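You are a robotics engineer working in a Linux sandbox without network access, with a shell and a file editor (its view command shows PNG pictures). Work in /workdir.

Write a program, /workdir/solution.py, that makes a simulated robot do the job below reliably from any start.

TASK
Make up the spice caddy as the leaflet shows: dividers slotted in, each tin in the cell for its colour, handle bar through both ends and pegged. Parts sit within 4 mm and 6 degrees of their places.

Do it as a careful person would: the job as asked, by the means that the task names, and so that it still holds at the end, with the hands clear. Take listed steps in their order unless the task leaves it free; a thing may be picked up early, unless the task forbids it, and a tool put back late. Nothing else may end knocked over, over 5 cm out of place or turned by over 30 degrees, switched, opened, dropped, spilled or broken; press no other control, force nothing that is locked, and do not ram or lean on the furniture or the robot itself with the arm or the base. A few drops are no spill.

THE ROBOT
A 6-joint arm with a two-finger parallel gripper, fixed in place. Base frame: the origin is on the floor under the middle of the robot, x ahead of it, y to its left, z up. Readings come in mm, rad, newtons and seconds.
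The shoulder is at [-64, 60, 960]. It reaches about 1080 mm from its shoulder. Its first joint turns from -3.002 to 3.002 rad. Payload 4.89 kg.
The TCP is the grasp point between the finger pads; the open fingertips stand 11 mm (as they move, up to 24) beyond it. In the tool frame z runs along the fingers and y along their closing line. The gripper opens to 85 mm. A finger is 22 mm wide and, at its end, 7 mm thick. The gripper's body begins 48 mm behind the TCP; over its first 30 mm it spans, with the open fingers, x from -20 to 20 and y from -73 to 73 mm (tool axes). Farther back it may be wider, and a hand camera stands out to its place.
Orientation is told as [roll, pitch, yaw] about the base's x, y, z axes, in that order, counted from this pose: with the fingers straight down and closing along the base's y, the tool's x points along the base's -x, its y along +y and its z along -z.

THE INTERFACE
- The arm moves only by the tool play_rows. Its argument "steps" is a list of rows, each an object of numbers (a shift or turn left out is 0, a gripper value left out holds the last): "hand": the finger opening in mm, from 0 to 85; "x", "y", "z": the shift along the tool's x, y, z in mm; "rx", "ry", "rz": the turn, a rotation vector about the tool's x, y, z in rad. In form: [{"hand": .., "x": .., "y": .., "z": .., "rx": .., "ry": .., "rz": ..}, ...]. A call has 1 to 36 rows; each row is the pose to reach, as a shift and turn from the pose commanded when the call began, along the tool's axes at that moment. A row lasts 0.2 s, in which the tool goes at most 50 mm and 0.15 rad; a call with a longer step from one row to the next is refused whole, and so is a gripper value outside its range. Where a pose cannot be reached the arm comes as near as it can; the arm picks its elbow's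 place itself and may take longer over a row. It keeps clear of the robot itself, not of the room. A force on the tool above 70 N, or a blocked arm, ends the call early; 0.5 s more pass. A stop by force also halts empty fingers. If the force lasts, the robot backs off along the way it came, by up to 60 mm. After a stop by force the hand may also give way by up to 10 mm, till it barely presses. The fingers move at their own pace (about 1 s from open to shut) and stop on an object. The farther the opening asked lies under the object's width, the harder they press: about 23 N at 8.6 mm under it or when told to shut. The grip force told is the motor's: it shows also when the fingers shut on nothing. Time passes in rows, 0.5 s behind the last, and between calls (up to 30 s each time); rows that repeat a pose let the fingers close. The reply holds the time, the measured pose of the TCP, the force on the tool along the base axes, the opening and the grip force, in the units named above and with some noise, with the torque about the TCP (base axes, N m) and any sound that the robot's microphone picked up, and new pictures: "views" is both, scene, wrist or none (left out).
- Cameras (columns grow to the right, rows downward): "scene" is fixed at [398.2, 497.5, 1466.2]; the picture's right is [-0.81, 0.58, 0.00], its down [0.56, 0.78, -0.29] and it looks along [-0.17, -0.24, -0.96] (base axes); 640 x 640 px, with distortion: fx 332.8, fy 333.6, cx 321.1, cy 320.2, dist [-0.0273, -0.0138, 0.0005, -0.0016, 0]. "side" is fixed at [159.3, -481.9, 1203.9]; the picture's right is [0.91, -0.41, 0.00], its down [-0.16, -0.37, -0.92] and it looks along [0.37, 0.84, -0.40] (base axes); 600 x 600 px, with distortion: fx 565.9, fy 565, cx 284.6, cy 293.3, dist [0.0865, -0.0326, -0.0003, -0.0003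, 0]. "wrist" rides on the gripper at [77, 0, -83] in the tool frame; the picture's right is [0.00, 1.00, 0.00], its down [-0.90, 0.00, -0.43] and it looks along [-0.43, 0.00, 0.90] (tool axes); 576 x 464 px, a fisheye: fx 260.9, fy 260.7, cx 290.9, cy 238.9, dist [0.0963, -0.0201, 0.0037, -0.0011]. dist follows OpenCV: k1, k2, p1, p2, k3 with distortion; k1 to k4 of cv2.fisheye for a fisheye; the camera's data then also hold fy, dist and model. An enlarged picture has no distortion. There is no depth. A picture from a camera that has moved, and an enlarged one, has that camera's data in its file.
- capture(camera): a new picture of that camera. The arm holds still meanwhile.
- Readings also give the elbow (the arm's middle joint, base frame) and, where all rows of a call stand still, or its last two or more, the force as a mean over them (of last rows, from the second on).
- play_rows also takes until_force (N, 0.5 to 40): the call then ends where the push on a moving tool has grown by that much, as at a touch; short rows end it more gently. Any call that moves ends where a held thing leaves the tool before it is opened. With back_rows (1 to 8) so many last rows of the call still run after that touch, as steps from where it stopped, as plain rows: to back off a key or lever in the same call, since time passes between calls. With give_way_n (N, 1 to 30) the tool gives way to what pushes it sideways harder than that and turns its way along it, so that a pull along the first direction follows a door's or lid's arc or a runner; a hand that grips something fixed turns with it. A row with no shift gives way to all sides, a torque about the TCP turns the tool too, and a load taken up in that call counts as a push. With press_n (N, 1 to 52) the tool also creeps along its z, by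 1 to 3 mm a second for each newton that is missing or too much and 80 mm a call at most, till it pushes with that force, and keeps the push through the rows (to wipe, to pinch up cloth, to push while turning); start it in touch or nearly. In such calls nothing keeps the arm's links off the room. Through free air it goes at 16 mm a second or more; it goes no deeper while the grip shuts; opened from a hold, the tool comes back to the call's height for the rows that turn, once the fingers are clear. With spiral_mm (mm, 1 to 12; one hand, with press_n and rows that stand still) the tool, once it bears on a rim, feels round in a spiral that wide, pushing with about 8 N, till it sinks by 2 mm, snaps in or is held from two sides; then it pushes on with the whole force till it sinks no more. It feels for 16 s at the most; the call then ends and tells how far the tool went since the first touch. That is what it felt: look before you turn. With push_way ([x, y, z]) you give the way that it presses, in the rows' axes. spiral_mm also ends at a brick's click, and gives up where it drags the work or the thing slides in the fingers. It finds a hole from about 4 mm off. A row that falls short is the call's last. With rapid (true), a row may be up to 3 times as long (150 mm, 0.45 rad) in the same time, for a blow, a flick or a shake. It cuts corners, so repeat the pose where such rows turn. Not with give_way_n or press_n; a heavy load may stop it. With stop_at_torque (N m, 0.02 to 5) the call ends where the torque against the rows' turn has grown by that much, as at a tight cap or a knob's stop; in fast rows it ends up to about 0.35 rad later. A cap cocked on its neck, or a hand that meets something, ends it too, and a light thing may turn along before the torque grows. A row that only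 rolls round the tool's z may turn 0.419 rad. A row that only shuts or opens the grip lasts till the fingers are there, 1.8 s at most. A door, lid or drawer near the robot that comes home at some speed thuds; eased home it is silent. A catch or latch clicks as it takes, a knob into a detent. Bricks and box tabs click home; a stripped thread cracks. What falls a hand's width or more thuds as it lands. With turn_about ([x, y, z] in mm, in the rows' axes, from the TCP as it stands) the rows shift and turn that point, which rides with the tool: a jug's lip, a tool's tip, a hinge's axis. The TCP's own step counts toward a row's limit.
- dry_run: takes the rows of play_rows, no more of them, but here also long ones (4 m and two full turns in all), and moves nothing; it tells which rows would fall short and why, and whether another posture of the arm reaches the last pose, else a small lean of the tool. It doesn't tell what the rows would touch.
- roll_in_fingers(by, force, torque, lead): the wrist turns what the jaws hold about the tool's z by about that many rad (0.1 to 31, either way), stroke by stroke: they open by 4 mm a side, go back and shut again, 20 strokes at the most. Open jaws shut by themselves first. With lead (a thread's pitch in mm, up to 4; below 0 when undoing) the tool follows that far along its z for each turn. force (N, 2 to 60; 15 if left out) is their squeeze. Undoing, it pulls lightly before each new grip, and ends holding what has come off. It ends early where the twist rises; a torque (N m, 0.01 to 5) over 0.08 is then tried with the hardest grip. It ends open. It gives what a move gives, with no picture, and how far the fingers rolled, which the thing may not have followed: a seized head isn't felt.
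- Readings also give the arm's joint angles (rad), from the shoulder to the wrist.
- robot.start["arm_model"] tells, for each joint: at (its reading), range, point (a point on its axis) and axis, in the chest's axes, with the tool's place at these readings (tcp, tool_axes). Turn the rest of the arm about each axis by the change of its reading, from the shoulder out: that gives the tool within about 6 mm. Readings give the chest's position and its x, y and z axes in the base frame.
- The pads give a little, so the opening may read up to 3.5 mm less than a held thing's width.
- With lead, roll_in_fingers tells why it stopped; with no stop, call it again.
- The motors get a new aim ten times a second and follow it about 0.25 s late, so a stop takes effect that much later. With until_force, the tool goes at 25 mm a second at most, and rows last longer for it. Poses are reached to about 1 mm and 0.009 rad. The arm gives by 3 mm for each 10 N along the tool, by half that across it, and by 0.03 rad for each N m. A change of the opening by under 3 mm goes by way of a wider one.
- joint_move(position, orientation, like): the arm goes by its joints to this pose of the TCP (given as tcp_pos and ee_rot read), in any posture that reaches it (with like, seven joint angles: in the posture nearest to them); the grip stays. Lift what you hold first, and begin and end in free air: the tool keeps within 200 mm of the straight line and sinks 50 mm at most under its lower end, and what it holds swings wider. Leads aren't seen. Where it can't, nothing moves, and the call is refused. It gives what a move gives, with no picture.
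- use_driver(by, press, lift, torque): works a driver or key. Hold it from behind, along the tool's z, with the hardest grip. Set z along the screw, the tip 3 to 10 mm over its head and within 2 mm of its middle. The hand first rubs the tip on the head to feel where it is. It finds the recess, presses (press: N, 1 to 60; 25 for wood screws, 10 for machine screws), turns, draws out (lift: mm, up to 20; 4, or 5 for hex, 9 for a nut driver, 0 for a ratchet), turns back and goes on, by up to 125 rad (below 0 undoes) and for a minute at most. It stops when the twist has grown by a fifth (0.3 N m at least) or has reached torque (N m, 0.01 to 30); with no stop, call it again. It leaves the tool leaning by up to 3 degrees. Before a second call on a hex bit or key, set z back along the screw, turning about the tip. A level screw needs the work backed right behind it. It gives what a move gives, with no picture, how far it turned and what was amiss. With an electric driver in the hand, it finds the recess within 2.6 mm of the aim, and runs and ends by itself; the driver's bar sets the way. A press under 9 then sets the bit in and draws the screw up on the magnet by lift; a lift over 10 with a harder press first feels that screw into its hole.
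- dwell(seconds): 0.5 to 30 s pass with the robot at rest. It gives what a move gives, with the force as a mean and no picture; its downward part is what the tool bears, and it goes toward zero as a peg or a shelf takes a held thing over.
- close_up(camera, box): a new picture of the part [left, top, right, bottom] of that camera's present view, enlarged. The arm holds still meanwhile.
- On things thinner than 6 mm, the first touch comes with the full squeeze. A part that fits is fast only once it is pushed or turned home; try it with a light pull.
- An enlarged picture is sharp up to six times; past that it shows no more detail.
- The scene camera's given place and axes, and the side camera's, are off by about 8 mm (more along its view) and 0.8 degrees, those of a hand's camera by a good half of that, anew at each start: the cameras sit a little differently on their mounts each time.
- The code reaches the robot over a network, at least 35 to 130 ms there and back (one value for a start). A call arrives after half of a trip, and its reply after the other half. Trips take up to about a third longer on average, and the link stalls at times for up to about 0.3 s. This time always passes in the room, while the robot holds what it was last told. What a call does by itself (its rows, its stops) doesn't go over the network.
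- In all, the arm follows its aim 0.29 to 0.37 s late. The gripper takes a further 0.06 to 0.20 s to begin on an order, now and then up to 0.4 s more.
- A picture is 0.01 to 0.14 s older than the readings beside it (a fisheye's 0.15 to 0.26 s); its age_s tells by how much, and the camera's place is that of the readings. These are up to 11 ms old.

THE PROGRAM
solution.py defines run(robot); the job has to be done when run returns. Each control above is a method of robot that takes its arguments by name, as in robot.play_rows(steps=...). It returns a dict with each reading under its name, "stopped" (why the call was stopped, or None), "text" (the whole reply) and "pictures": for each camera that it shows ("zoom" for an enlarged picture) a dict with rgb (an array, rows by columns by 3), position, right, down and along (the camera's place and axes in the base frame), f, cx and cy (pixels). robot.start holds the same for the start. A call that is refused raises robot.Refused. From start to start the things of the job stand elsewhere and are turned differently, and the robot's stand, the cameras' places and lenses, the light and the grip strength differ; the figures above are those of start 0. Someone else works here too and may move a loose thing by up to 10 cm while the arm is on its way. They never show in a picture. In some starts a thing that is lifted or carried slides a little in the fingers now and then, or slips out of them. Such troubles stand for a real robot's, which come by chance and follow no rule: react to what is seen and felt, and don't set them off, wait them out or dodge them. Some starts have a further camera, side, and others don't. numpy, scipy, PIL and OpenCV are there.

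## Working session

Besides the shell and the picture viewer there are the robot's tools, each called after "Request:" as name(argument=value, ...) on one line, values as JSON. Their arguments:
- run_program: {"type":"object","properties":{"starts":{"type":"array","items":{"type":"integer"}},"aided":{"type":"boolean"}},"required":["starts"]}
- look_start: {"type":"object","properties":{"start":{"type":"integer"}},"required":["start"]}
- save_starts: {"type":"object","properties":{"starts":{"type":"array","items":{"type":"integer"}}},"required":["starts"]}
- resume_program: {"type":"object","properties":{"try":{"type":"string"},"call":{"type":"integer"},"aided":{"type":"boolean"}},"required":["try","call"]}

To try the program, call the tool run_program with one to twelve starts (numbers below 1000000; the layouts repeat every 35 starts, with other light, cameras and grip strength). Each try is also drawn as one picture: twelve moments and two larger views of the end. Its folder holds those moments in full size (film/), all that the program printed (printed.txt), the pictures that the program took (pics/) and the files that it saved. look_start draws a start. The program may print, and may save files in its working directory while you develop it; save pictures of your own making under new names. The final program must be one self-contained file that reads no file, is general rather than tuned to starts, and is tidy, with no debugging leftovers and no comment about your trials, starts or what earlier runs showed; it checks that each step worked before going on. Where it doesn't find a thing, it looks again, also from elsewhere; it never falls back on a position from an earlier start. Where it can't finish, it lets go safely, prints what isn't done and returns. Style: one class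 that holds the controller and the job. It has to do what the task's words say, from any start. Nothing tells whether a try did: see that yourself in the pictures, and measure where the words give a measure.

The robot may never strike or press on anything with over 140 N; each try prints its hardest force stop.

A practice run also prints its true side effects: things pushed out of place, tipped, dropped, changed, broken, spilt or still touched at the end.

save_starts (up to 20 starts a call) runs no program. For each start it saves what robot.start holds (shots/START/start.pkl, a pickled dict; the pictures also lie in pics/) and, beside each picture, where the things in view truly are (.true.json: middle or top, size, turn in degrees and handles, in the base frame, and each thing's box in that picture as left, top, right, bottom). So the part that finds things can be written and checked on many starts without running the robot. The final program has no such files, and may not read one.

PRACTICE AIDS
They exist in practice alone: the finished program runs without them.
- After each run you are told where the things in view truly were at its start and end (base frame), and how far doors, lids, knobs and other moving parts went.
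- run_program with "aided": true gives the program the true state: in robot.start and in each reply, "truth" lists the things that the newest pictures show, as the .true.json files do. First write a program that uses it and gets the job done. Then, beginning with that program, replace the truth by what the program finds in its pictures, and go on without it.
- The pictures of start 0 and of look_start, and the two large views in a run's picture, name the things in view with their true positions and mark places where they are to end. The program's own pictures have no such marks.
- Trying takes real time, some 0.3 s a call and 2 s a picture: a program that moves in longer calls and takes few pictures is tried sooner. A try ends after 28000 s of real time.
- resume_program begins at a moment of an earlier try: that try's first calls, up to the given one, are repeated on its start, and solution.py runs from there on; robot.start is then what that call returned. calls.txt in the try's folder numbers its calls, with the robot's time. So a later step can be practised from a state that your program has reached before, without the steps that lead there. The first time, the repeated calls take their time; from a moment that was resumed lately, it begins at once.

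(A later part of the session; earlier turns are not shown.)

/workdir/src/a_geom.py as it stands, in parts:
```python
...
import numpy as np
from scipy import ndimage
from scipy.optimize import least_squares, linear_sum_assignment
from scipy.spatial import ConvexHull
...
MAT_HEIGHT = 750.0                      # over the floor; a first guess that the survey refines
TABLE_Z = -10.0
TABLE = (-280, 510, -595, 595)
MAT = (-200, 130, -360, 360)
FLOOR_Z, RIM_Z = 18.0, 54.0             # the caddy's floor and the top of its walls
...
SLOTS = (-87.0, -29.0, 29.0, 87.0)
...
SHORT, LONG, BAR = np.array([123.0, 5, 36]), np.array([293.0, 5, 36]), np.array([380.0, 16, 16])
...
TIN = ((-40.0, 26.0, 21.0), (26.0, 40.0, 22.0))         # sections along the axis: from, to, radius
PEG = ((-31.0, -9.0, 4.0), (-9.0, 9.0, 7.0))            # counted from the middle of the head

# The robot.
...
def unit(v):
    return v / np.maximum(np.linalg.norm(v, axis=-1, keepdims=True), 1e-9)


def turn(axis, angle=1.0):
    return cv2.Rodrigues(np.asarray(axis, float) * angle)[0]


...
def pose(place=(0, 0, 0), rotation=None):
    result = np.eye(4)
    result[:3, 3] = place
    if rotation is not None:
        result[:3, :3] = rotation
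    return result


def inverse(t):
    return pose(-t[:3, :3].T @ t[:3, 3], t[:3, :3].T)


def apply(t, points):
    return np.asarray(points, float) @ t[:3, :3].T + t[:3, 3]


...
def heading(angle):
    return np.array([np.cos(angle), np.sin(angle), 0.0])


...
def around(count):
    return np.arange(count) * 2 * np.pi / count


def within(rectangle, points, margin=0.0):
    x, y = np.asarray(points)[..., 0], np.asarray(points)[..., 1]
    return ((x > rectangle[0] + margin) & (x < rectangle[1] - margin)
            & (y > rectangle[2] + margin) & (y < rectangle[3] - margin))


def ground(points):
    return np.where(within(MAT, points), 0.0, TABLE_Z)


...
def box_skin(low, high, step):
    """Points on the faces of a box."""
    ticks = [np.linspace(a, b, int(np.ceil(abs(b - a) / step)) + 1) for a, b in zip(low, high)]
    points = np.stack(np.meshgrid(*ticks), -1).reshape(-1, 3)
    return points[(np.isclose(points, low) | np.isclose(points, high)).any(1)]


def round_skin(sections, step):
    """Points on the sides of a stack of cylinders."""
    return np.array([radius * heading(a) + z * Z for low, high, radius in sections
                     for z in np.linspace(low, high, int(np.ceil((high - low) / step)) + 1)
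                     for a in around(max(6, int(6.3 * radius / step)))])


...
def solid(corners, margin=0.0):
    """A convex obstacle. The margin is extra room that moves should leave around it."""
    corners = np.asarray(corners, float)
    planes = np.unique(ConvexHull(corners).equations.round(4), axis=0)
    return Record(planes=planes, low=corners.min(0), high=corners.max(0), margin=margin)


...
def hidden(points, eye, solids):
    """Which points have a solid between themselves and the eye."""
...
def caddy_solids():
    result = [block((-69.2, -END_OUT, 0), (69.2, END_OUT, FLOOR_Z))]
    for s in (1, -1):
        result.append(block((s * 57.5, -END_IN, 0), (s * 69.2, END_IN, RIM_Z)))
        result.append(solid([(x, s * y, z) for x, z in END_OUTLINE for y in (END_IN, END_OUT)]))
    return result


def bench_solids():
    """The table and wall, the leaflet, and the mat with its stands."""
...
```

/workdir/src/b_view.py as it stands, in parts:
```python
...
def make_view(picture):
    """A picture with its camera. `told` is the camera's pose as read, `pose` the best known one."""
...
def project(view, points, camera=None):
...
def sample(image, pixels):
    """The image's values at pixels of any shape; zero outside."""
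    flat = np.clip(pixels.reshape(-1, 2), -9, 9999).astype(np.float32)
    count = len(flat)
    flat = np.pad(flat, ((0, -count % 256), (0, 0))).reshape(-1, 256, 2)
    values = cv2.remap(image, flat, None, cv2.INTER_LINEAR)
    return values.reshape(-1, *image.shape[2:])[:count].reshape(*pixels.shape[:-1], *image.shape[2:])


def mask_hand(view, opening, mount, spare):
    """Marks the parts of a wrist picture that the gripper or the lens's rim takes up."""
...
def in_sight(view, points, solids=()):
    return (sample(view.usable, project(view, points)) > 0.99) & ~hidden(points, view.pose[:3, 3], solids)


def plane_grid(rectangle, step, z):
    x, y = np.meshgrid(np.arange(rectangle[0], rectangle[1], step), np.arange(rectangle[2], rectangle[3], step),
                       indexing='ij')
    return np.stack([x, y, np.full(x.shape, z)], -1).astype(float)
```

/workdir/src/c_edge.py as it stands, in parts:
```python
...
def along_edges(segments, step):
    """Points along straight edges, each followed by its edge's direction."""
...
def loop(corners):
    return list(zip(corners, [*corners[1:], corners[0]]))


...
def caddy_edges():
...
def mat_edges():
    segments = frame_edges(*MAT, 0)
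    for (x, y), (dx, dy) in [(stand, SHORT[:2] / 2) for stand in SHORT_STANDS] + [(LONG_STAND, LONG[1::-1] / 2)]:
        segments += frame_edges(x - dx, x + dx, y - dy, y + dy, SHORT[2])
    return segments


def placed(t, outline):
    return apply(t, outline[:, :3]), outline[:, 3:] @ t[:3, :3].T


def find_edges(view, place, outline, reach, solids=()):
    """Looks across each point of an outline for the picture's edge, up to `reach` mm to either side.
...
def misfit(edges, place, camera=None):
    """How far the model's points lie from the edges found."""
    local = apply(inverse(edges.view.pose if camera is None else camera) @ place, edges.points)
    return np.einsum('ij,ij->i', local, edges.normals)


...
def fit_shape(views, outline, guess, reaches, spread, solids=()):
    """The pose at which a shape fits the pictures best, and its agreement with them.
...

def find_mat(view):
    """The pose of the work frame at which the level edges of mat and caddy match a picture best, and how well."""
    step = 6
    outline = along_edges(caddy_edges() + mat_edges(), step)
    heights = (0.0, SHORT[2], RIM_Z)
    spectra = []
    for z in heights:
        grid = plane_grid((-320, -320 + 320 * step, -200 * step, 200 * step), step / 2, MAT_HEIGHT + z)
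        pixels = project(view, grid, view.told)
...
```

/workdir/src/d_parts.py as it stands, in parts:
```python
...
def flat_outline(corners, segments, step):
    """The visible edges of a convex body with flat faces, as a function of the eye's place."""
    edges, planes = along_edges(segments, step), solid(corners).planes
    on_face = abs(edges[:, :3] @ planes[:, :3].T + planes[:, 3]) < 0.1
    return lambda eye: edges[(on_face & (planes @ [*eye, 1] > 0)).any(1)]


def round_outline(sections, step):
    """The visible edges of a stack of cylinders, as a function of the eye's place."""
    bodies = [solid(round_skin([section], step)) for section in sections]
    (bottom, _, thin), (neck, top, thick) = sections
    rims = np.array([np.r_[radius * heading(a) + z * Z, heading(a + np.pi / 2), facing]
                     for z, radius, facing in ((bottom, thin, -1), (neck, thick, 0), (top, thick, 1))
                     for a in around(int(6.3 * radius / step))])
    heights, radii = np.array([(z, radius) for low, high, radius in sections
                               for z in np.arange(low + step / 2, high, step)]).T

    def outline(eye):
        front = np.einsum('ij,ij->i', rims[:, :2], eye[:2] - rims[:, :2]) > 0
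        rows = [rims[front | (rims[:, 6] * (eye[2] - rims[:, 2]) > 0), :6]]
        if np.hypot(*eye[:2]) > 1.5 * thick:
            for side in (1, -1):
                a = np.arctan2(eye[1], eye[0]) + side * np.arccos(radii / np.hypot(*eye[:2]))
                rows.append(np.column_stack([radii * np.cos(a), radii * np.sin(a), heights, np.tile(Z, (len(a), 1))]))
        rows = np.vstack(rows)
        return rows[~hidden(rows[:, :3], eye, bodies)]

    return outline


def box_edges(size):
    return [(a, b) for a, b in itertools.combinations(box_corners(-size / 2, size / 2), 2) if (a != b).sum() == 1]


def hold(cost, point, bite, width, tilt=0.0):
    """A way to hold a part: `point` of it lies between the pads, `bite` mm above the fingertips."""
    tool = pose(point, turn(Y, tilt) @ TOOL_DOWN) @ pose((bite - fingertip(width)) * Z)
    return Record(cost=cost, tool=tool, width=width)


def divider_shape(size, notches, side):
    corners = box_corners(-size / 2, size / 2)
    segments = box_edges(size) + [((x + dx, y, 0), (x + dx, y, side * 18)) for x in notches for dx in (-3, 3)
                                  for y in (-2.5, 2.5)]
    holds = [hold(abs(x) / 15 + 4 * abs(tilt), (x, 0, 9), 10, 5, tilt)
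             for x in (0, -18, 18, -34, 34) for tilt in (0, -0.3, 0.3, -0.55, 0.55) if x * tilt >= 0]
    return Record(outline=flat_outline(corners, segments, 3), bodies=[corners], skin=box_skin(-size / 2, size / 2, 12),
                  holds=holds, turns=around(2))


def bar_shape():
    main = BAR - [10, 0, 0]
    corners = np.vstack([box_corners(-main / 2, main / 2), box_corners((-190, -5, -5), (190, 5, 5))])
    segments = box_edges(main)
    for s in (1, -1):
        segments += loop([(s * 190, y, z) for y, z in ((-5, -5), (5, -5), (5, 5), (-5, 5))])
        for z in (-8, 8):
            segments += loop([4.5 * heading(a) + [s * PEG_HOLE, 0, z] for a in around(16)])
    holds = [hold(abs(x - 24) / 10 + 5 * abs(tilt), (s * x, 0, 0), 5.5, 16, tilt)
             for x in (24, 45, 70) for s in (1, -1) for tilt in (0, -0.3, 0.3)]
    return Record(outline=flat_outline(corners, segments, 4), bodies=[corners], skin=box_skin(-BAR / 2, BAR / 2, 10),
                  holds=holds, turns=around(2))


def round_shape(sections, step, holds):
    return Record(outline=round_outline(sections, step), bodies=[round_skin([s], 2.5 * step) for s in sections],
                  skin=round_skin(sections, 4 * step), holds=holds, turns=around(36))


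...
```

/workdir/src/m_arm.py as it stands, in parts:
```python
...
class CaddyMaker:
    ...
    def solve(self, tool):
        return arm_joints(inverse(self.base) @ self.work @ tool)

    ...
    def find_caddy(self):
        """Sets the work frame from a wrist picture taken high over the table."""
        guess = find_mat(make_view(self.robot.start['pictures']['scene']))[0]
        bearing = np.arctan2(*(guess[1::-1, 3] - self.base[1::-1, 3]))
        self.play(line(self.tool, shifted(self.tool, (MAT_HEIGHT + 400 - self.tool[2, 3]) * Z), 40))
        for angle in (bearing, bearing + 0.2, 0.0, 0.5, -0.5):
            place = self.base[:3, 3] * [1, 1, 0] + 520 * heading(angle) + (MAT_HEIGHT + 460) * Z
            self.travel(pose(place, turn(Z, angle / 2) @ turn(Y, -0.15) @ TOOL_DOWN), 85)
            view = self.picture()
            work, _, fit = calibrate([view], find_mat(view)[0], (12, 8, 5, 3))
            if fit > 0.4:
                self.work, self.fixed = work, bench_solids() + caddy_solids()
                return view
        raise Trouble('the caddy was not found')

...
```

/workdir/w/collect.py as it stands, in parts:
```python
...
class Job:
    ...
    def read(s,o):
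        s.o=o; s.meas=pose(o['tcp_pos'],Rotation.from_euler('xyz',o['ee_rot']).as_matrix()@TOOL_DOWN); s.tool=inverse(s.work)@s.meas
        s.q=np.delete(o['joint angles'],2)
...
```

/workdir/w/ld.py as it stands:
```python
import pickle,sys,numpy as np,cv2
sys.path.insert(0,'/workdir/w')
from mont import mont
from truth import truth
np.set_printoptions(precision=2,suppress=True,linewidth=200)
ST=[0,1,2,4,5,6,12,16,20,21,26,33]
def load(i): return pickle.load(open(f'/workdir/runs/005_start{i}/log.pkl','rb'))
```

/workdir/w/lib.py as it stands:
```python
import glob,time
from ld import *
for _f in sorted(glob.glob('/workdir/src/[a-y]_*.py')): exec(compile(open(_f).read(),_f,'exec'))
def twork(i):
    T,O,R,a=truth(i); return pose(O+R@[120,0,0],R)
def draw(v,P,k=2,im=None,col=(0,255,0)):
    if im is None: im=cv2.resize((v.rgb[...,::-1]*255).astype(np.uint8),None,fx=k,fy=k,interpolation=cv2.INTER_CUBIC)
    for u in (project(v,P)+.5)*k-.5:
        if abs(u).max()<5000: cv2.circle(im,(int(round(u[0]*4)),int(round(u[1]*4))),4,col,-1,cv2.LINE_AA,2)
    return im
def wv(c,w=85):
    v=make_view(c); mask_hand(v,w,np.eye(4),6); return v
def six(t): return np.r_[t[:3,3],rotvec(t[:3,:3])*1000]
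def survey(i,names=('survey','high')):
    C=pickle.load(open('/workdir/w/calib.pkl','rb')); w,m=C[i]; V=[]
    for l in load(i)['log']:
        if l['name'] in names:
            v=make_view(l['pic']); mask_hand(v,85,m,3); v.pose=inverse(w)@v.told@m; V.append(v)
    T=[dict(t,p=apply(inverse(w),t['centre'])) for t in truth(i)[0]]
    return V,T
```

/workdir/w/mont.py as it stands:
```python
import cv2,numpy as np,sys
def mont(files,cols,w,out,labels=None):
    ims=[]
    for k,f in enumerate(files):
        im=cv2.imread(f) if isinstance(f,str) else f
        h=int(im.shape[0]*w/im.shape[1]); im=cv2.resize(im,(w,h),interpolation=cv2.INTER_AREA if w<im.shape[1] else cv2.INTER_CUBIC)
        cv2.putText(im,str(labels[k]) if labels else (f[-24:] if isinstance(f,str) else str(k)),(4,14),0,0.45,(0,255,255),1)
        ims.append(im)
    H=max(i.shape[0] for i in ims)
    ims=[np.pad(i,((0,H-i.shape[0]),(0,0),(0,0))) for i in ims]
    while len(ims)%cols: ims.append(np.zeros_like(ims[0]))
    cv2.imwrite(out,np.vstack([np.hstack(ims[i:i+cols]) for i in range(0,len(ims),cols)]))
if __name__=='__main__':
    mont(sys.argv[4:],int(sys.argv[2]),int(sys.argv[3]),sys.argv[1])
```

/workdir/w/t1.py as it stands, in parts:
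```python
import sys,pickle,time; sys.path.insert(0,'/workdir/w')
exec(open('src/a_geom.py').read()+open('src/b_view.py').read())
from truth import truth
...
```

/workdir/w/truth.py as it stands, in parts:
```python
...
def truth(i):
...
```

```bash
cd /workdir && python3 - <<'E'
s=open('src/c_edge.py').read()
s=s[:s.index('def find_mat')]+'''def edge_spectrum(views, grid):
    """The Fourier transform of the directions of the edges that the pictures show on a level grid."""
    total, count = np.zeros(grid.shape[:2], np.complex64), np.full(grid.shape[:2], 0.5, np.float32)
    for view in views:
        rows, columns = np.nonzero(sample(view.usable, project(view, grid[::8, ::8])))
        if len(rows):
            window = np.s_[8 * max(rows.min() - 1, 0):8 * rows.max() + 8, 8 * max(columns.min() - 1, 0):8 * columns.max() + 8]
            pixels = project(view, grid[window])
            usable = cv2.erode(sample(view.usable, pixels), np.ones((3, 3)))
            dx, dy = np.gradient(sample(cv2.GaussianBlur(view.lab, (3, 3), 0), pixels), axis=(0, 1))
            direction = ((dx + 1j * dy) ** 2).sum(-1)
            total[window] += usable * direction / (abs(direction) + 12)
            count[window] += usable
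    return fft.fft2(ndimage.gaussian_filter(total / count, 1.2)[::2, ::2])


def match_edges(views, outline, area, step, yaws):
    """Slides level edges over an area. For each yaw it yields the places and how well the edges match there."""
    grid = plane_grid(area, step / 2, 0.0)
    spectra = {z: edge_spectrum(views, grid + z * Z) for z in np.unique(outline[:, 2])}
    for yaw in yaws:
        points, tangents = placed(pose(rotation=turn(Z, yaw)), outline)
        total = 0
        for z, spectrum in spectra.items():
            level = outline[:, 2] == z
            template = np.zeros_like(spectrum)
            cells = np.round(points[level, :2] / step).astype(int) % spectrum.shape
            np.add.at(template, tuple(cells.T), -(tangents[level, :2] @ [1, 1j]) ** 2)
            total = total + spectrum * fft.fft2(template).conj()
        yield yaw, grid[::2, ::2], fft.ifft2(total).real / len(outline)


def find_mat(view):
    """The pose of the work frame at which the mat, and the caddy facing the robot on it, match a picture best."""
    outline = along_edges(caddy_edges() + mat_edges(), 6)
    outline = outline[np.isin(outline[:, 2], (0, SHORT[2], RIM_Z)) & (outline[:, 5] == 0)] + [0, 0, MAT_HEIGHT, 0, 0, 0]
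    matches = []
    for yaw, grid, score in match_edges([view], outline, (-320, 1600, -1200, 1200), 6, np.radians(np.arange(-120, 120, 1.5))):
        score = score * (abs(np.hypot(grid[..., 0], grid[..., 1]) - 700) < 300) * (grid @ heading(yaw) > 0)
        best = np.unravel_index(score.argmax(), score.shape)
        matches.append((score[best], pose(grid[best] + MAT_HEIGHT * Z, turn(Z, yaw))))
    return max(matches, key=lambda match: match[0])[1]


'''
open('src/c_edge.py','w').write(s)
s=open('src/a_geom.py').read().replace('from scipy import ndimage','from scipy import fft, ndimage').replace('least_squares, linear','linear'); open('src/a_geom.py','w').write(s)
s=open('src/m_arm.py').read().replace("['scene']))[0]","['scene']))").replace("find_mat(view)[0]","find_mat(view)"); open('src/m_arm.py','w').write(s)

s=open('src/d_parts.py').read()
s=s.replace('''def divider_shape(''','''def rest(rotation, height, level, contour, yaws):
    """A way for a part to rest, with the contour that it then shows `level` mm over its origin."""
    edges = along_edges(loop([(x, y, level) for x, y in contour]), 1.5)
    return Record(rotation=rotation, height=height, edges=edges, yaws=yaws)


def oblong(length, width):
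    return np.array([(-1, -1), (1, -1), (1, 1), (-1, 1)]) * [length / 2, width / 2]


def ring(radius):
    return [radius * heading(a)[:2] for a in around(28)]


def divider_shape(''')
s=s.replace('''    return Record(outline=flat_outline(corners, segments, 3), bodies=[corners], skin=box_skin(-size / 2, size / 2, 12),
                  holds=holds, turns=around(2))''','''    yaws = around(int(size[0] / 2)) / 2
    rests = [rest(np.eye(3), 18, 18, oblong(size[0], 5), yaws), rest(turn(X, np.pi / 2), 2.5, 2.5, oblong(size[0], 36), yaws)]
    return Record(outline=flat_outline(corners, segments, 3), bodies=[corners], skin=box_skin(-size / 2, size / 2, 12),
                  holds=holds, turns=around(2), rests=rests, detail=2.5)''')
s=s.replace('''    return Record(outline=flat_outline(corners, segments, 4), bodies=[corners], skin=box_skin(-BAR / 2, BAR / 2, 10),
                  holds=holds, turns=around(2))''','''    rests = [rest(np.eye(3), height, 8, oblong(376, 16), around(200) / 2) for height in (8, 18)]
    return Record(outline=flat_outline(corners, segments, 4), bodies=[corners], skin=box_skin(-BAR / 2, BAR / 2, 10),
                  holds=holds, turns=around(2), rests=rests, detail=4.0)''')
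s=s[:s.index('def round_shape')]+'''def tin_shape():
    holds = [hold(4 * abs(tilt), (0, 0, 28), 12, 44, tilt) for tilt in np.arange(-7, 8) * 0.15]
    rests = [rest(np.eye(3), 40, 40, ring(22), [0.0]), rest(turn(Y, np.pi / 2), 21.5, 3, oblong(81, 44), around(24) / 2)]
    return Record(outline=round_outline(TIN, 3), bodies=[round_skin([section], 7) for section in TIN],
                  skin=round_skin(TIN, 12), holds=holds, turns=around(36), rests=rests, detail=3.0)


def peg_shape():
    holds = [hold(abs(x) / 4 + 5 * abs(tilt), (x, 0, 2), 8, 14, tilt) for x in (0, -4, 4) for tilt in np.arange(-4, 5) * 0.22]
    side = [(-31, 3), (-9, 4), (-9, 7), (9, 7)]
    rests = [rest(np.eye(3), 31, 9, ring(7), [0.0]),
             rest(turn(Y, np.pi / 2), 7, 0, side + [(x, -y) for x, y in side[::-1]], around(32))]
    return Record(outline=round_outline(PEG, 1.5), bodies=[round_skin([section], 4) for section in PEG],
                  skin=round_skin(PEG, 6), holds=holds, turns=around(36), rests=rests, detail=2.0)


SHAPES = {'short divider': divider_shape(SHORT, [0], 1), 'long divider': divider_shape(LONG, SLOTS, -1),
          'tin': tin_shape(), 'bar': bar_shape(), 'peg': peg_shape()}


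def part_solids(part, margin=0.0):
    return [solid(apply(part.pose, corners), margin) for corners in part.shape.bodies]


def guesses(views, shape, resting, area, count):
    """The poses in an area at which the pictures most look like a part that rests in the given way."""
    result = []
    for z in (0.0, TABLE_Z):
        best, yaws = -1.0, 0.0
        outline = resting.edges + [0, 0, z + resting.height, 0, 0, 0]
        for yaw, grid, score in match_edges(views, outline, area, shape.detail, resting.yaws):
            best, yaws = np.maximum(score, best), np.where(score > best, yaw, yaws)
        borne = within(MAT, grid, -8) if z == 0 else within(TABLE, grid) & ~within(MAT, grid, 20)
        peaks = borne & (best == ndimage.maximum_filter(best, 9)) & (best > 0.06)
        result += zip(best[peaks], grid[peaks] + (z + resting.height) * Z, yaws[peaks])
    result.sort(key=lambda guess: -guess[0])
    return [(score, pose(place, turn(Z, yaw) @ resting.rotation)) for score, place, yaw in result[:count]]


'''
open('src/d_parts.py','w').write(s)
E
cat >> w/lib.py <<'E'
def runlog(d):
    d='/workdir/runs/'+d; D=pickle.load(open(d+'/log.pkl','rb'))
    F=iter([f for f in sorted(glob.glob(d+'/pics/*.png'),key=lambda f:int(f.split('/')[-1].split('_')[0])) if '/000_' not in f])
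    for n,kw,o in D['log']:
        for k,c in o['pictures'].items(): c['file']=next(F,None)
    return D
def withrgb(c): return dict(c,rgb=cv2.imread(c['file'])[...,::-1])
SV=['006_start2']+['007_start%d'%i for i in (1,21,33,26,4,16,20)]
def zsurvey(d,n=25):
    D=runlog(d); w,m=pickle.load(open(f'/workdir/runs/{d}/calib.pkl','rb')); V=[]
    for _,kw,o in D['log']:
        for c in o['pictures'].values():
            if len(V)<n: v=make_view(withrgb(c)); mask_hand(v,85,m,3); v.pose=inverse(w)@v.told@m; V.append(v)
    T=[dict(t,p=apply(inverse(w),t['centre'])) for t in truth(int(d.split('start')[1]))[0]]
    return V[1:],T
E
cat > w/t6.py <<'E'
from lib import *
A=(-300,300,-540,540); fixed=bench_solids()+caddy_solids()
for d in SV:
    V,T=zsurvey(d); print(d)
    for kind,cnt in (('tin',16),('bar',3),('peg',12)):
      sh=SHAPES[kind]
      for r in sh.rests:
        t=time.time(); G=guesses(V,sh,r,A,cnt); t1=time.time()-t; out=[]
        for s,g in G:
            W=[v for v in V if in_sight(v,apply(g,sh.skin[::5])).any()]
            p,a=fit_shape(W,sh.outline,g,np.array([2.5,1.6,1,.6,.4])*sh.detail,np.r_[5,5,5,.05,.05,.05],fixed)
            e=min([np.linalg.norm(p[:3,3]-x['p']) for x in T if kind in x['name']]+[99])
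            out.append(f'{s*100:.0f}/{a*100:.0f}'+('*' if e<4 else ''))
        print('  ',kind,f'{t1:.1f} {time.time()-t:.1f}',' '.join(out[:16 if r is sh.rests[0] else 8]), sum('*' in o for o in out))
E
cd w && time python3 t6.py
```

```text
006_start2
   tin 0.6 1.3 66/79* 63/74* 61/80* 60/74* 60/81* 58/79* 57/71* 55/72* 52/76* 41/80* 37/73* 20/25 20/30 20/28 19/0 16/30 11
   tin 0.7 1.9 45/54* 30/28 30/27 30/24 30/28 30/27 30/30 30/28 1
   bar 0.6 1.0 45/92* 43/47 42/25 1
   bar 0.7 1.1 62/92* 43/32 37/35 1
   peg 1.2 1.6 56/63 51/54 51/0 39/0 39/0 36/45 36/62 34/0 32/41 32/53 31/0 30/44 0
   peg 1.4 1.9 36/35 32/27 31/31 30/32 30/25 30/29 30/27 30/32 0
007_start1
   tin 0.4 1.1 71/80* 69/80* 65/82* 63/79* 63/81* 60/82* 57/73* 50/78* 43/75* 42/67* 31/58 20/33 16/20 15/20 15/17 15/26 10
   tin 0.5 1.6 30/27 29/23 28/27 28/22 27/22 27/23 27/25 26/22 0
   bar 0.6 0.8 61/53 48/53 45/22 0
   bar 0.6 0.9 60/51 44/45 44/31 0
   peg 1.0 1.4 53/71 44/70 32/38 31/0 30/33 29/33 29/36 27/27 27/0 25/0 25/0 23/0 0
   peg 1.2 1.8 34/35 33/38 32/40 31/39 31/28 31/41 31/31 30/44 0
007_start21
   tin 0.5 1.2 73/78* 67/70* 65/72* 64/78* 62/75* 62/64* 61/70* 59/76* 53/66* 21/25 20/31 19/35 19/35 19/32 18/20 18/31 9
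   tin 0.6 1.7 41/58* 31/24 31/25 31/43 30/22 29/23 29/25 29/18 1
   bar 0.6 0.9 57/47 56/37 53/86* 1
   bar 0.6 0.9 66/86* 58/33 56/37 1
   peg 1.1 1.4 56/59 40/66 38/0 38/0 32/42 31/0 30/0 28/22 26/28 26/25 25/32 24/0 0
   peg 1.3 1.8 36/29 31/29 31/30 31/39 30/29 30/28 30/27 30/26 0
007_start33
   tin 0.5 1.2 63/76* 60/81* 59/77* 58/78* 57/82* 46/66* 44/72* 43/60* 38/68* 17/0 17/25 16/32 15/25 15/37 15/34 15/37 9
   tin 0.6 1.8 39/61* 32/39 32/31 29/30 28/32 28/26 28/37 27/31 1
   bar 0.6 0.9 66/40 65/31 59/86* 1
   bar 0.6 0.9 72/86* 66/40 43/57 1
   peg 1.1 1.4 50/70 43/66 30/0 29/0 28/33 28/0 28/0 28/0 27/53 27/0 27/0 26/0 0
   peg 1.5 2.2 34/24 34/32 34/45 34/42 34/32 33/35 33/36 33/41 0
007_start26
   tin 0.5 1.3 71/80* 66/79* 64/81* 63/80* 63/81* 59/76* 57/78* 55/79* 37/80* 37/78* 33/81* 16/20 16/25 15/43 14/24 13/20 11
   tin 0.6 1.8 46/59* 44/63* 33/24 33/30 32/27 31/32 30/29 30/25 2
   bar 0.7 1.0 52/36 51/55 51/88* 1
   bar 0.7 1.1 63/88* 52/36 42/41 1
   peg 1.1 1.4 52/75 50/75 35/43 34/0 33/0 33/34 31/45 31/0 28/0 28/0 27/40 27/0 0
   peg 1.6 2.1 32/0 32/0 31/0 31/40 30/40 29/35 29/30 28/35 0
007_start4
   tin 0.5 1.3 69/80* 64/77* 63/80* 61/78* 55/81* 54/77* 37/82* 20/32 20/7 19/27 17/26 16/12 16/31 16/17 16/21 16/30 7
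   tin 0.6 1.6 48/57* 44/62* 40/39 39/80* 31/25 31/58* 29/24 29/21 4
   bar 0.6 0.8 57/53 50/49 50/45 0
   bar 0.5 0.8 50/49 50/45 50/53 0
   peg 0.9 1.3 48/73 43/75 33/42 31/61 31/40 31/40 30/34 30/42 29/33 29/32 28/38 27/61 0
   peg 1.3 1.7 34/56 31/28 31/52 31/46 31/37 31/42 31/41 30/34 0
007_start16
   tin 0.4 1.1 70/79* 68/75* 66/82* 64/81* 60/80* 55/78* 52/79* 19/22 19/30 19/15 17/25 16/15 16/24 16/10 15/14 15/17 7
   tin 0.6 1.6 39/67* 38/72* 36/81* 30/29 29/27 29/29 28/29 28/30 3
   bar 0.5 0.9 53/41 53/61 51/93* 1
   bar 0.5 0.9 64/93* 53/41 40/40 1
   peg 0.9 1.1 54/75 48/62 40/34 37/37 34/0 33/0 32/0 31/0 31/0 31/0 29/0 29/0 0
   peg 1.2 1.5 35/33 34/41 33/34 33/26 32/27 32/24 32/31 31/0 0
007_start20
   tin 0.5 1.3 70/80* 69/77* 65/68* 64/78* 63/71* 63/62* 61/77* 56/70* 55/67* 39/72* 36/70* 33/68* 21/0 20/26 19/21 18/31 12
   tin 0.6 1.7 43/71* 33/29 32/25 32/36 31/32 31/35 31/31 28/42 1
   bar 0.6 0.9 58/49 57/48 50/47 0
   bar 0.6 0.9 52/48 50/91* 50/47 1
   peg 1.1 1.7 59/60 49/60 37/47 34/34 33/33 33/28 33/52 31/31 31/36 29/31 28/48 26/45 0
   peg 1.5 2.1 34/52 32/49 32/54 29/49 29/27 29/30 28/49 28/25 0
real	1m8.917s
user	1m10.093s
sys	0m1.239s
```

```bash
cd /workdir && python3 - <<'E'
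s=open('src/d_parts.py').read()
s=s.replace("rests=rests, detail=2.5)","rests=rests, detail=2.5,\n                  core=np.linspace(-0.45, 0.45, 20)[:, None] * size[0] * X + 14 * Z)")
s=s.replace("rests=rests, detail=4.0)","rests=rests, detail=4.0, core=np.linspace(-160, 160, 33)[:, None] * X)")
s=s.replace("rests=rests, detail=3.0)","rests=rests, detail=3.0,\n                  core=round_skin([(28, 34, 16)], 6))")
s=s.replace("rests=rests, detail=2.0)","rests=rests, detail=2.0,\n                  core=round_skin([(-6, 4, 4)], 3))")
s+='''def colour_seen(views, shape, place, solids):
    """A part's usual colour in the pictures: its lightness against its surroundings, and its two tints."""
    samples = [np.zeros((1, 3))]
    for view in views:
        points = apply(place, shape.core)
        rgb = sample(view.rgb, project(view, points[in_sight(view, points, solids)]))
        samples.append(rgb[(rgb < 0.97).sum(1) >= 2] / np.percentile(view.rgb[::8, ::8].max(-1), 75))
    return np.median(np.vstack(samples), 0)


'''
open('src/d_parts.py','w').write(s)
s=open('src/b_view.py').read().replace("((0, -count % 256), (0, 0))","((0, 256 - count % 256), (0, 0))"); open('src/b_view.py','w').write(s)
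E
cat > w/t7.py <<'E'
from lib import *
A=(-300,300,-540,540); fixed=bench_solids()+caddy_solids(); R={}
def hsv(c):
    h,s,v=cv2.cvtColor(np.float32([[c]]),cv2.COLOR_RGB2HSV)[0,0]; return f'{h:3.0f},{s*100:2.0f},{v*100:3.0f}'
for d in SV:
    V,T=zsurvey(d); g=plane_grid(MAT,25,0).reshape(-1,3); g=g[within(MAT,g,10)]
    wb=colour_seen(V,Record(core=g),pose(),fixed); R.setdefault('mat',[]).append(hsv(wb)); wb/=wb.max()
    for kind,cnt in (('tin',14),('bar',60),('peg',10),('long divider',3)):
      sh=SHAPES[kind]; got={}
      for r in sh.rests:
        G=guesses(V,sh,r,A,cnt); out=[]
        for k,(s,g) in enumerate(G):
            W=[v for v in V if in_sight(v,apply(g,sh.skin[::5])).any()]
            p,a=max([fit_shape(W,sh.outline,g@f,np.array([2.5,1.6,1,.6,.4])*sh.detail,np.r_[5,5,5,.05,.05,.05],fixed) for f in [pose(),pose(rotation=turn(X,np.pi))][:1+(kind=='tin')]],key=lambda x:x[1])
            e,n=min([(np.linalg.norm(p[:3,3]-x['p']),x['name']) for x in T if kind in x['name']]+[(99,'')])
            c=hsv(colour_seen(W,sh,p,fixed)/wb)
            if e<4 and n not in got: got[n]=c+(f' #{k} {a:.2f}' if kind=='bar' else '')
            elif kind=='peg' and a>.5: out.append(f'{a:.2f} {p[:3,3].round()} {c};')
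            elif kind=='bar' and a>.6 and e>4: out.append(f'{a:.2f} e{e:.0f} {c};')
        if out: print(d[4:],kind,*out)
      for n,c in got.items(): R.setdefault(n,[]).append(c)
for n in R: print(n[:6].ljust(6),' | '.join(R[n]))
E
cd w && time python3 t7.py
```

```text
start2 bar 0.90 e99   0, 0,  0; 0.66 e99 328, 1, 31; 0.66 e99   0, 0, 31;
start2 peg 0.63 [-118.  348.   35.]  41,77, 72; 0.54 [   7. -272.   35.]  43,75, 68; 0.62 [ 195. -203.    9.]   0, 0,  0; 0.53 [ 194. -120.   11.]   0, 0,  0;
start1 peg 0.71 [-150.   79.   34.]  40,83, 50; 0.70 [-176.  -80.   34.]  38,82, 60;
start21 peg 0.59 [ 172. -292.   24.]  37,82, 65; 0.66 [ 87. 247.  35.]  42,77, 70;
start33 peg 0.70 [-111.  174.   35.]  41,80, 50; 0.66 [-232. -270.   25.]  42,79, 69; 0.53 [-142. -439.   22.]  25,28, 83;
start26 peg 0.75 [-103.  332.   35.]  41,77, 64; 0.75 [-248. -130.   24.]  39,81, 73;
start4 peg 0.73 [-144. -359.   34.]  40,78, 68; 0.75 [-213.   56.   24.]  39,78, 81; 0.61 [185.  11.  27.] 169,42, 32;
start4 peg 0.56 [ 173. -101.   -3.]  24,24, 69; 0.52 [ 178. -206.   -3.]  16,21, 76;
start16 bar 0.61 e32   0, 0,  0;
start16 peg 0.75 [ 90. 313.  35.]  39,75, 68; 0.62 [-180. -340.   34.]  41,80, 68;
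start20 bar 0.71 e31  21,42, 68;
start20 peg 0.60 [-109. -170.   35.]  43,76, 73; 0.60 [127. 245.  35.]  40,75, 73; 0.52 [180.  84.  24.]  28,63, 70;
start20 peg 0.52 [ 158. -107.   -4.]  38,16,102; 0.54 [159. -44.  -4.]  36,17,105;
mat     23, 8, 67 |  33,12, 82 |  30,21, 83 | 237, 7, 78 |  28,12, 71 |  42, 7, 77 |  34, 8, 70 |  75, 1, 76
purple 264,56, 83 | 272,57, 90 | 270,54, 95 | 267,57, 97 | 270,44, 74 | 269,53, 78 | 267,53, 93 | 266,51, 90
yellow  52,73,142 |  45,77, 73 |  94,12,107 |  49,70,111 |  61,53,108 |  60,53,109 |  47,57, 92 |  52,66,110
red sp   1,70,100 |   2,79,106 |   3,79,101 |   3,59,108 |   1,74,101 |   1,60,116 |   2,74,108 |   1,73, 95
pink s 337,35,117 | 245,10,110 | 227,13,115 | 347,32, 77 | 325,22,108 | 327,23,116 | 314,15,106 | 338,31,117
green  129,55, 71 | 123,57, 76 | 121,49, 65 | 129,54,105 | 126,53, 75 | 126,51, 80 | 127,46, 76 | 128,51, 81
teal s 184,75, 69 | 182,75,103 | 181,66, 96 | 178,76, 95 | 183,68, 88 | 182,49, 60 | 182,59, 72 | 182,63, 77
white  197, 6,138 | 215,13,119 | 214,14,125 |  47,11, 93 | 174, 3,108 | 213, 4,126 | 197, 7,131 | 178, 2,127
orange  27,79,116 |  48,25,104 |  47,24,100 |  46,45,108 |  31,69,109 |  27,73,109 |  27,63,105 |  26,72,108
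black  217,10, 29 |   4, 6, 33 |  11, 5, 33 | 216, 9, 28 | 220, 2, 33 | 359, 3, 32 | 187, 2, 37 | 247, 4, 29
blue s 215,68, 79 | 216,72,105 | 216,72, 99 | 208,65,100 | 218,68,107 | 218,64, 89 | 218,60,111 | 220,61, 95
handle  19,36, 71 #0 0.92 |  24,53, 74 #2 0.86 |  26,55, 85 #2 0.86 |  20,47, 62 #2 0.88 |  19,47, 65 #3 0.93 |  23,50, 63 #2 0.93 |  21,41, 70 #4 0.91
long d  41,24,140 | 210,12,117 | 216,15,118 |  75,13,113 |  45,20,124 |  64,14,115 |  44,24,136
real	2m54.312s
user	2m56.570s
sys	0m1.424s
```

```bash
cd /workdir && cat > w/t8.py <<'E'
from lib import *
ims=[]
def rect(v,o,a,b,ra,rb,k,grid=5):
    u=np.arange(ra[0],ra[1],1/k);w=np.arange(rb[1],rb[0],-1/k)
    P=np.array(o,float)+u[None,:,None]*np.array(a)+w[:,None,None]*np.array(b)
    im=(np.clip(cv2.remap(v.rgb,project(v,P).astype(np.float32),None,cv2.INTER_CUBIC),0,1)[...,::-1]*255).astype(np.uint8).copy()
    for x in range(ra[0],ra[1],grid):
        for y in range(rb[0],rb[1],grid): cv2.circle(im,(int(round((x-ra[0])*k)),int(round((rb[1]-y)*k))),1+(x%10==0 and y%10==0),(255,255,0),-1)
    return im
if __name__=='__main__':
  for d,p in (('006_start2',[7,-272,35]),('006_start2',[-118,348,35]),('007_start4',[-213,56,24.5])):
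    V,T=zsurvey(d); sh=SHAPES['peg']; W=[v for v in V if in_sight(v,np.array([p],float),caddy_solids()).any()]
    q,a=fit_shape(W,sh.outline,pose(p),(3,2,1,1),np.r_[5,5,5,.05,.05,0]); print(six(q))
    W.sort(key=lambda v:unit(v.pose[:3,3]-p)[2])
    for v in W[:2]:
        s=unit(np.cross(Z,v.pose[:3,3]-p)); ims.append(rect(v,[*q[:2,3],ground(q[:3,3])],s,Z,(-15,15),(-10,60),8))
  mont(ims,6,240,'m1.jpg')
E
cd w; python3 t8.py; python3 - <<'E'
import pickle,cv2
from mont import mont
for r in ('003','004'):
    L=pickle.load(open(f'../runs/{r}_start2/log.pkl','rb')); print([n for n,p,R,o in L])
E
```

```text
[   6.91 -272.46   35.14    6.75    6.     -0.  ]
[-118.04  347.85   35.18    7.89    6.22   -0.  ]
[-213.17   55.96   23.93   12.59    9.96    0.  ]
['leaf', 'leaf2', 'z', 'z', 'z', 'z', 'z', 'top', 'z', 'long', 'z', 'short', 'short2', 'z', 'end', 'z', 'shut', 's', 's']
['v', 'z', 'z', 'v', 'z', 'z', 'v', 'z', 'z', 'v', 'z', 'z', 'v', 'z', 'z', 'v', 'z', 'z', 'v', 'z', 'z', 'v', 'z', 'z', 'v', 'z', 'z', 'v', 'z', 'z', 'end', 'z', 'z', 'end', 'z', 'z', 'peg', 'z', 'peg', 'z', 'peg', 'z', 'g85', 'gw85', 'g45', 'gw45', 'g5', 'gw5', 'g5', 'gw5', 's']
```

View /workdir/w/m1.jpg

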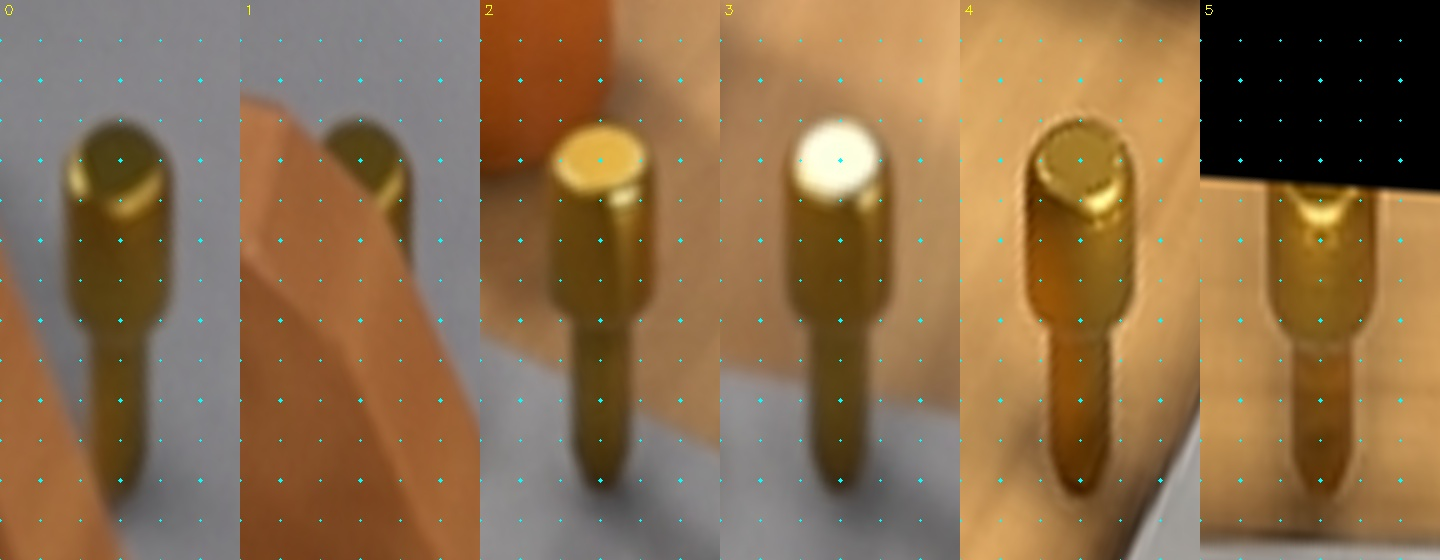

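```bash
cd /workdir && python3 - <<'E'
s=open('src/d_parts.py').read()
a=s.index('def round_outline'); b=s.index('def box_edges')
s=s[:a]+'''def round_outline(profile, bodies, step):
    """The visible edges of a turned body, given by heights and radii, as a function of the eye's place."""
    solids = [solid(corners) for corners in bodies]
    corners = np.array([(0, 0, profile[0][0]), *((radius, 0, z) for z, radius in profile), (0, 0, profile[-1][0])], float)
    normals = np.cross(Y, unit(np.diff(corners, axis=0)))
    rims = np.array([np.array([corners[k], Y, normals[k - 1], normals[k]]) @ turn(Z, a)
                     for k in range(1, len(normals)) if np.cross(normals[k], normals[k - 1])[1] > 0.5
                     for a in around(int(6.3 * corners[k, 0] / step))])
    flank = along_edges([(a, b) for a, b in zip(corners, corners[1:]) if b[2] - a[2] > 3], step)

    def outline(eye):
        rows = rims[(np.einsum('ijk,ik->ij', rims[:, 2:], eye - rims[:, 0]) > 0).any(1), :2].reshape(-1, 6)
        cosine = (flank[:, 0] + flank[:, 3] / flank[:, 5] * (eye[2] - flank[:, 2])) / max(np.hypot(*eye[:2]), 1e-6)
        radius, _, z, outward, _, upward = flank[abs(cosine) < 0.8].T
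        for side in (1, -1):
            a = np.arctan2(eye[1], eye[0]) + side * np.arccos(cosine[abs(cosine) < 0.8])
            rows = np.vstack([rows, np.column_stack([radius * np.cos(a), radius * np.sin(a), z,
                                                     outward * np.cos(a), outward * np.sin(a), upward])])
        return rows[~hidden(rows[:, :3], eye, solids)] if len(rows) else rows

    return outline


'''+s[b:]
s=s.replace("""    return Record(outline=round_outline(TIN, 3), bodies=[round_skin([section], 7) for section in TIN],""","""    bodies = [round_skin([section], 7) for section in TIN]
    return Record(outline=round_outline(TIN_PROFILE, bodies, 3), bodies=bodies,""")
s=s.replace("""    return Record(outline=round_outline(PEG, 1.5), bodies=[round_skin([section], 4) for section in PEG],""","""    bodies = [round_skin([section], 4) for section in PEG]
    return Record(outline=round_outline(PEG_PROFILE, bodies, 1.5), bodies=bodies,""")
open('src/d_parts.py','w').write(s)
s=open('src/a_geom.py').read()
s=s.replace("""PEG = ((-31.0, -9.0, 4.0), (-9.0, 9.0, 7.0))            # counted from the middle of the head
""","""PEG = ((-32.0, -8.0, 4.0), (-8.0, 8.0, 7.0))            # counted from the middle of the head
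TIN_PROFILE = ((-40, 21), (26, 21), (26, 22), (40, 22))
PEG_PROFILE = ((-32, 2.2), (-25, 4), (-8, 4), (-8, 7), (6.5, 7), (8, 5.6))
""")
open('src/a_geom.py','w').write(s)
E
cat > w/t9.py <<'E'
from lib import *
fixed=caddy_solids()
def prof(sets,sh,P):
    rows={}
    for W,p in sets:
        q,a=fit_shape(W,sh.outline,pose(p),(3,2,1,1),np.r_[5,5,.01,0,0,0],fixed); print(round(a,2),end=' ')
        for v in W:
            e=find_edges(v,q,sh.outline(apply(inverse(q),v.pose[:3,3])),1.2,fixed); r=misfit(e,q); n=e.normals@v.pose[:3,:3].T
            for pt,nn,rr in zip(e.points,n,r):
                z,rad=pt[2].round(2),np.hypot(*pt[:2]).round(2); k=(z,rad) if (z,rad) in P else ('side',rad.round(0))
                rows.setdefault(k,[]).append([nn@unit(pt*[1,1,0]),nn[2],-rr])
    print()
    for k,A in rows.items():
        A=np.array(A); x=np.zeros(2)
        for _ in range(20): w=1/(.1+(A[:,:2]@x-A[:,2])**2); x=np.linalg.solve(A[:,:2].T*w@A[:,:2]+np.eye(2)*3,A[:,:2].T*w@A[:,2])
        print(*k,len(A),'dr,dz',x)
S=[];S2=[]
for d,ps in (('006_start2',[[7,-272,32],[-118,348,32]]),('007_start4',[[-213,56,22],[-144,-359,32]]),('007_start26',[[-103,332,32],[-248,-130,22]])):
    V,T=zsurvey(d)
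    for p in ps: S.append(([v for v in V if in_sight(v,np.array([p],float),fixed).any()],p))
    for t in T:
        if 'tin' in t['name'] and t['tilt']==0: p=t['p'].copy(); p[2]=t['centre'][2]-750; S2.append(([v for v in V if in_sight(v,p[None],fixed).any()],p))
prof(S,SHAPES['peg'],PEG_PROFILE); prof(S2,SHAPES['tin'],TIN_PROFILE)
from t8 import rect
ims=[]
for W,p in S2[:14:2]:
    v=min(W,key=lambda v:unit(v.pose[:3,3]-p)[2]); ims.append(rect(v,p,unit(np.cross(Z,v.pose[:3,3]-p)),Z,(-30,30),(-70,70),4,10))
mont(ims,7,240,'m1.jpg')
E
cd w; python3 t9.py
```

```text
0.56 0.66 0.77 0.8 0.76 0.78 
-32.0 2.2 76 dr,dz [0.03 0.43]
-8.0 7.0 579 dr,dz [-0.4   0.63]
6.5 7.0 973 dr,dz [-0.53  0.37]
8.0 5.6 893 dr,dz [ 0.18 -0.32]
side 3.0 180 dr,dz [ 0.16 -0.04]
side 4.0 531 dr,dz [-0.18 -0.27]
side 7.0 805 dr,dz [-0.21  0.  ]
side 2.0 3 dr,dz [ 0. -0.]
0.76 0.74 0.74 0.64 0.78 0.75 0.75 0.7 0.82 0.82 0.75 0.74 0.78 0.72 0.72 0.76 0.79 0.76 0.8 0.8 0.78 0.77 0.81 
-40.0 21.0 2583 dr,dz [0.29 1.82]
26.0 22.0 2262 dr,dz [-0.16 -0.91]
40.0 22.0 5125 dr,dz [ 0.04 -0.51]
side 21.0 5662 dr,dz [0.39 0.  ]
side 22.0 1186 dr,dz [-0.01  0.  ]
```

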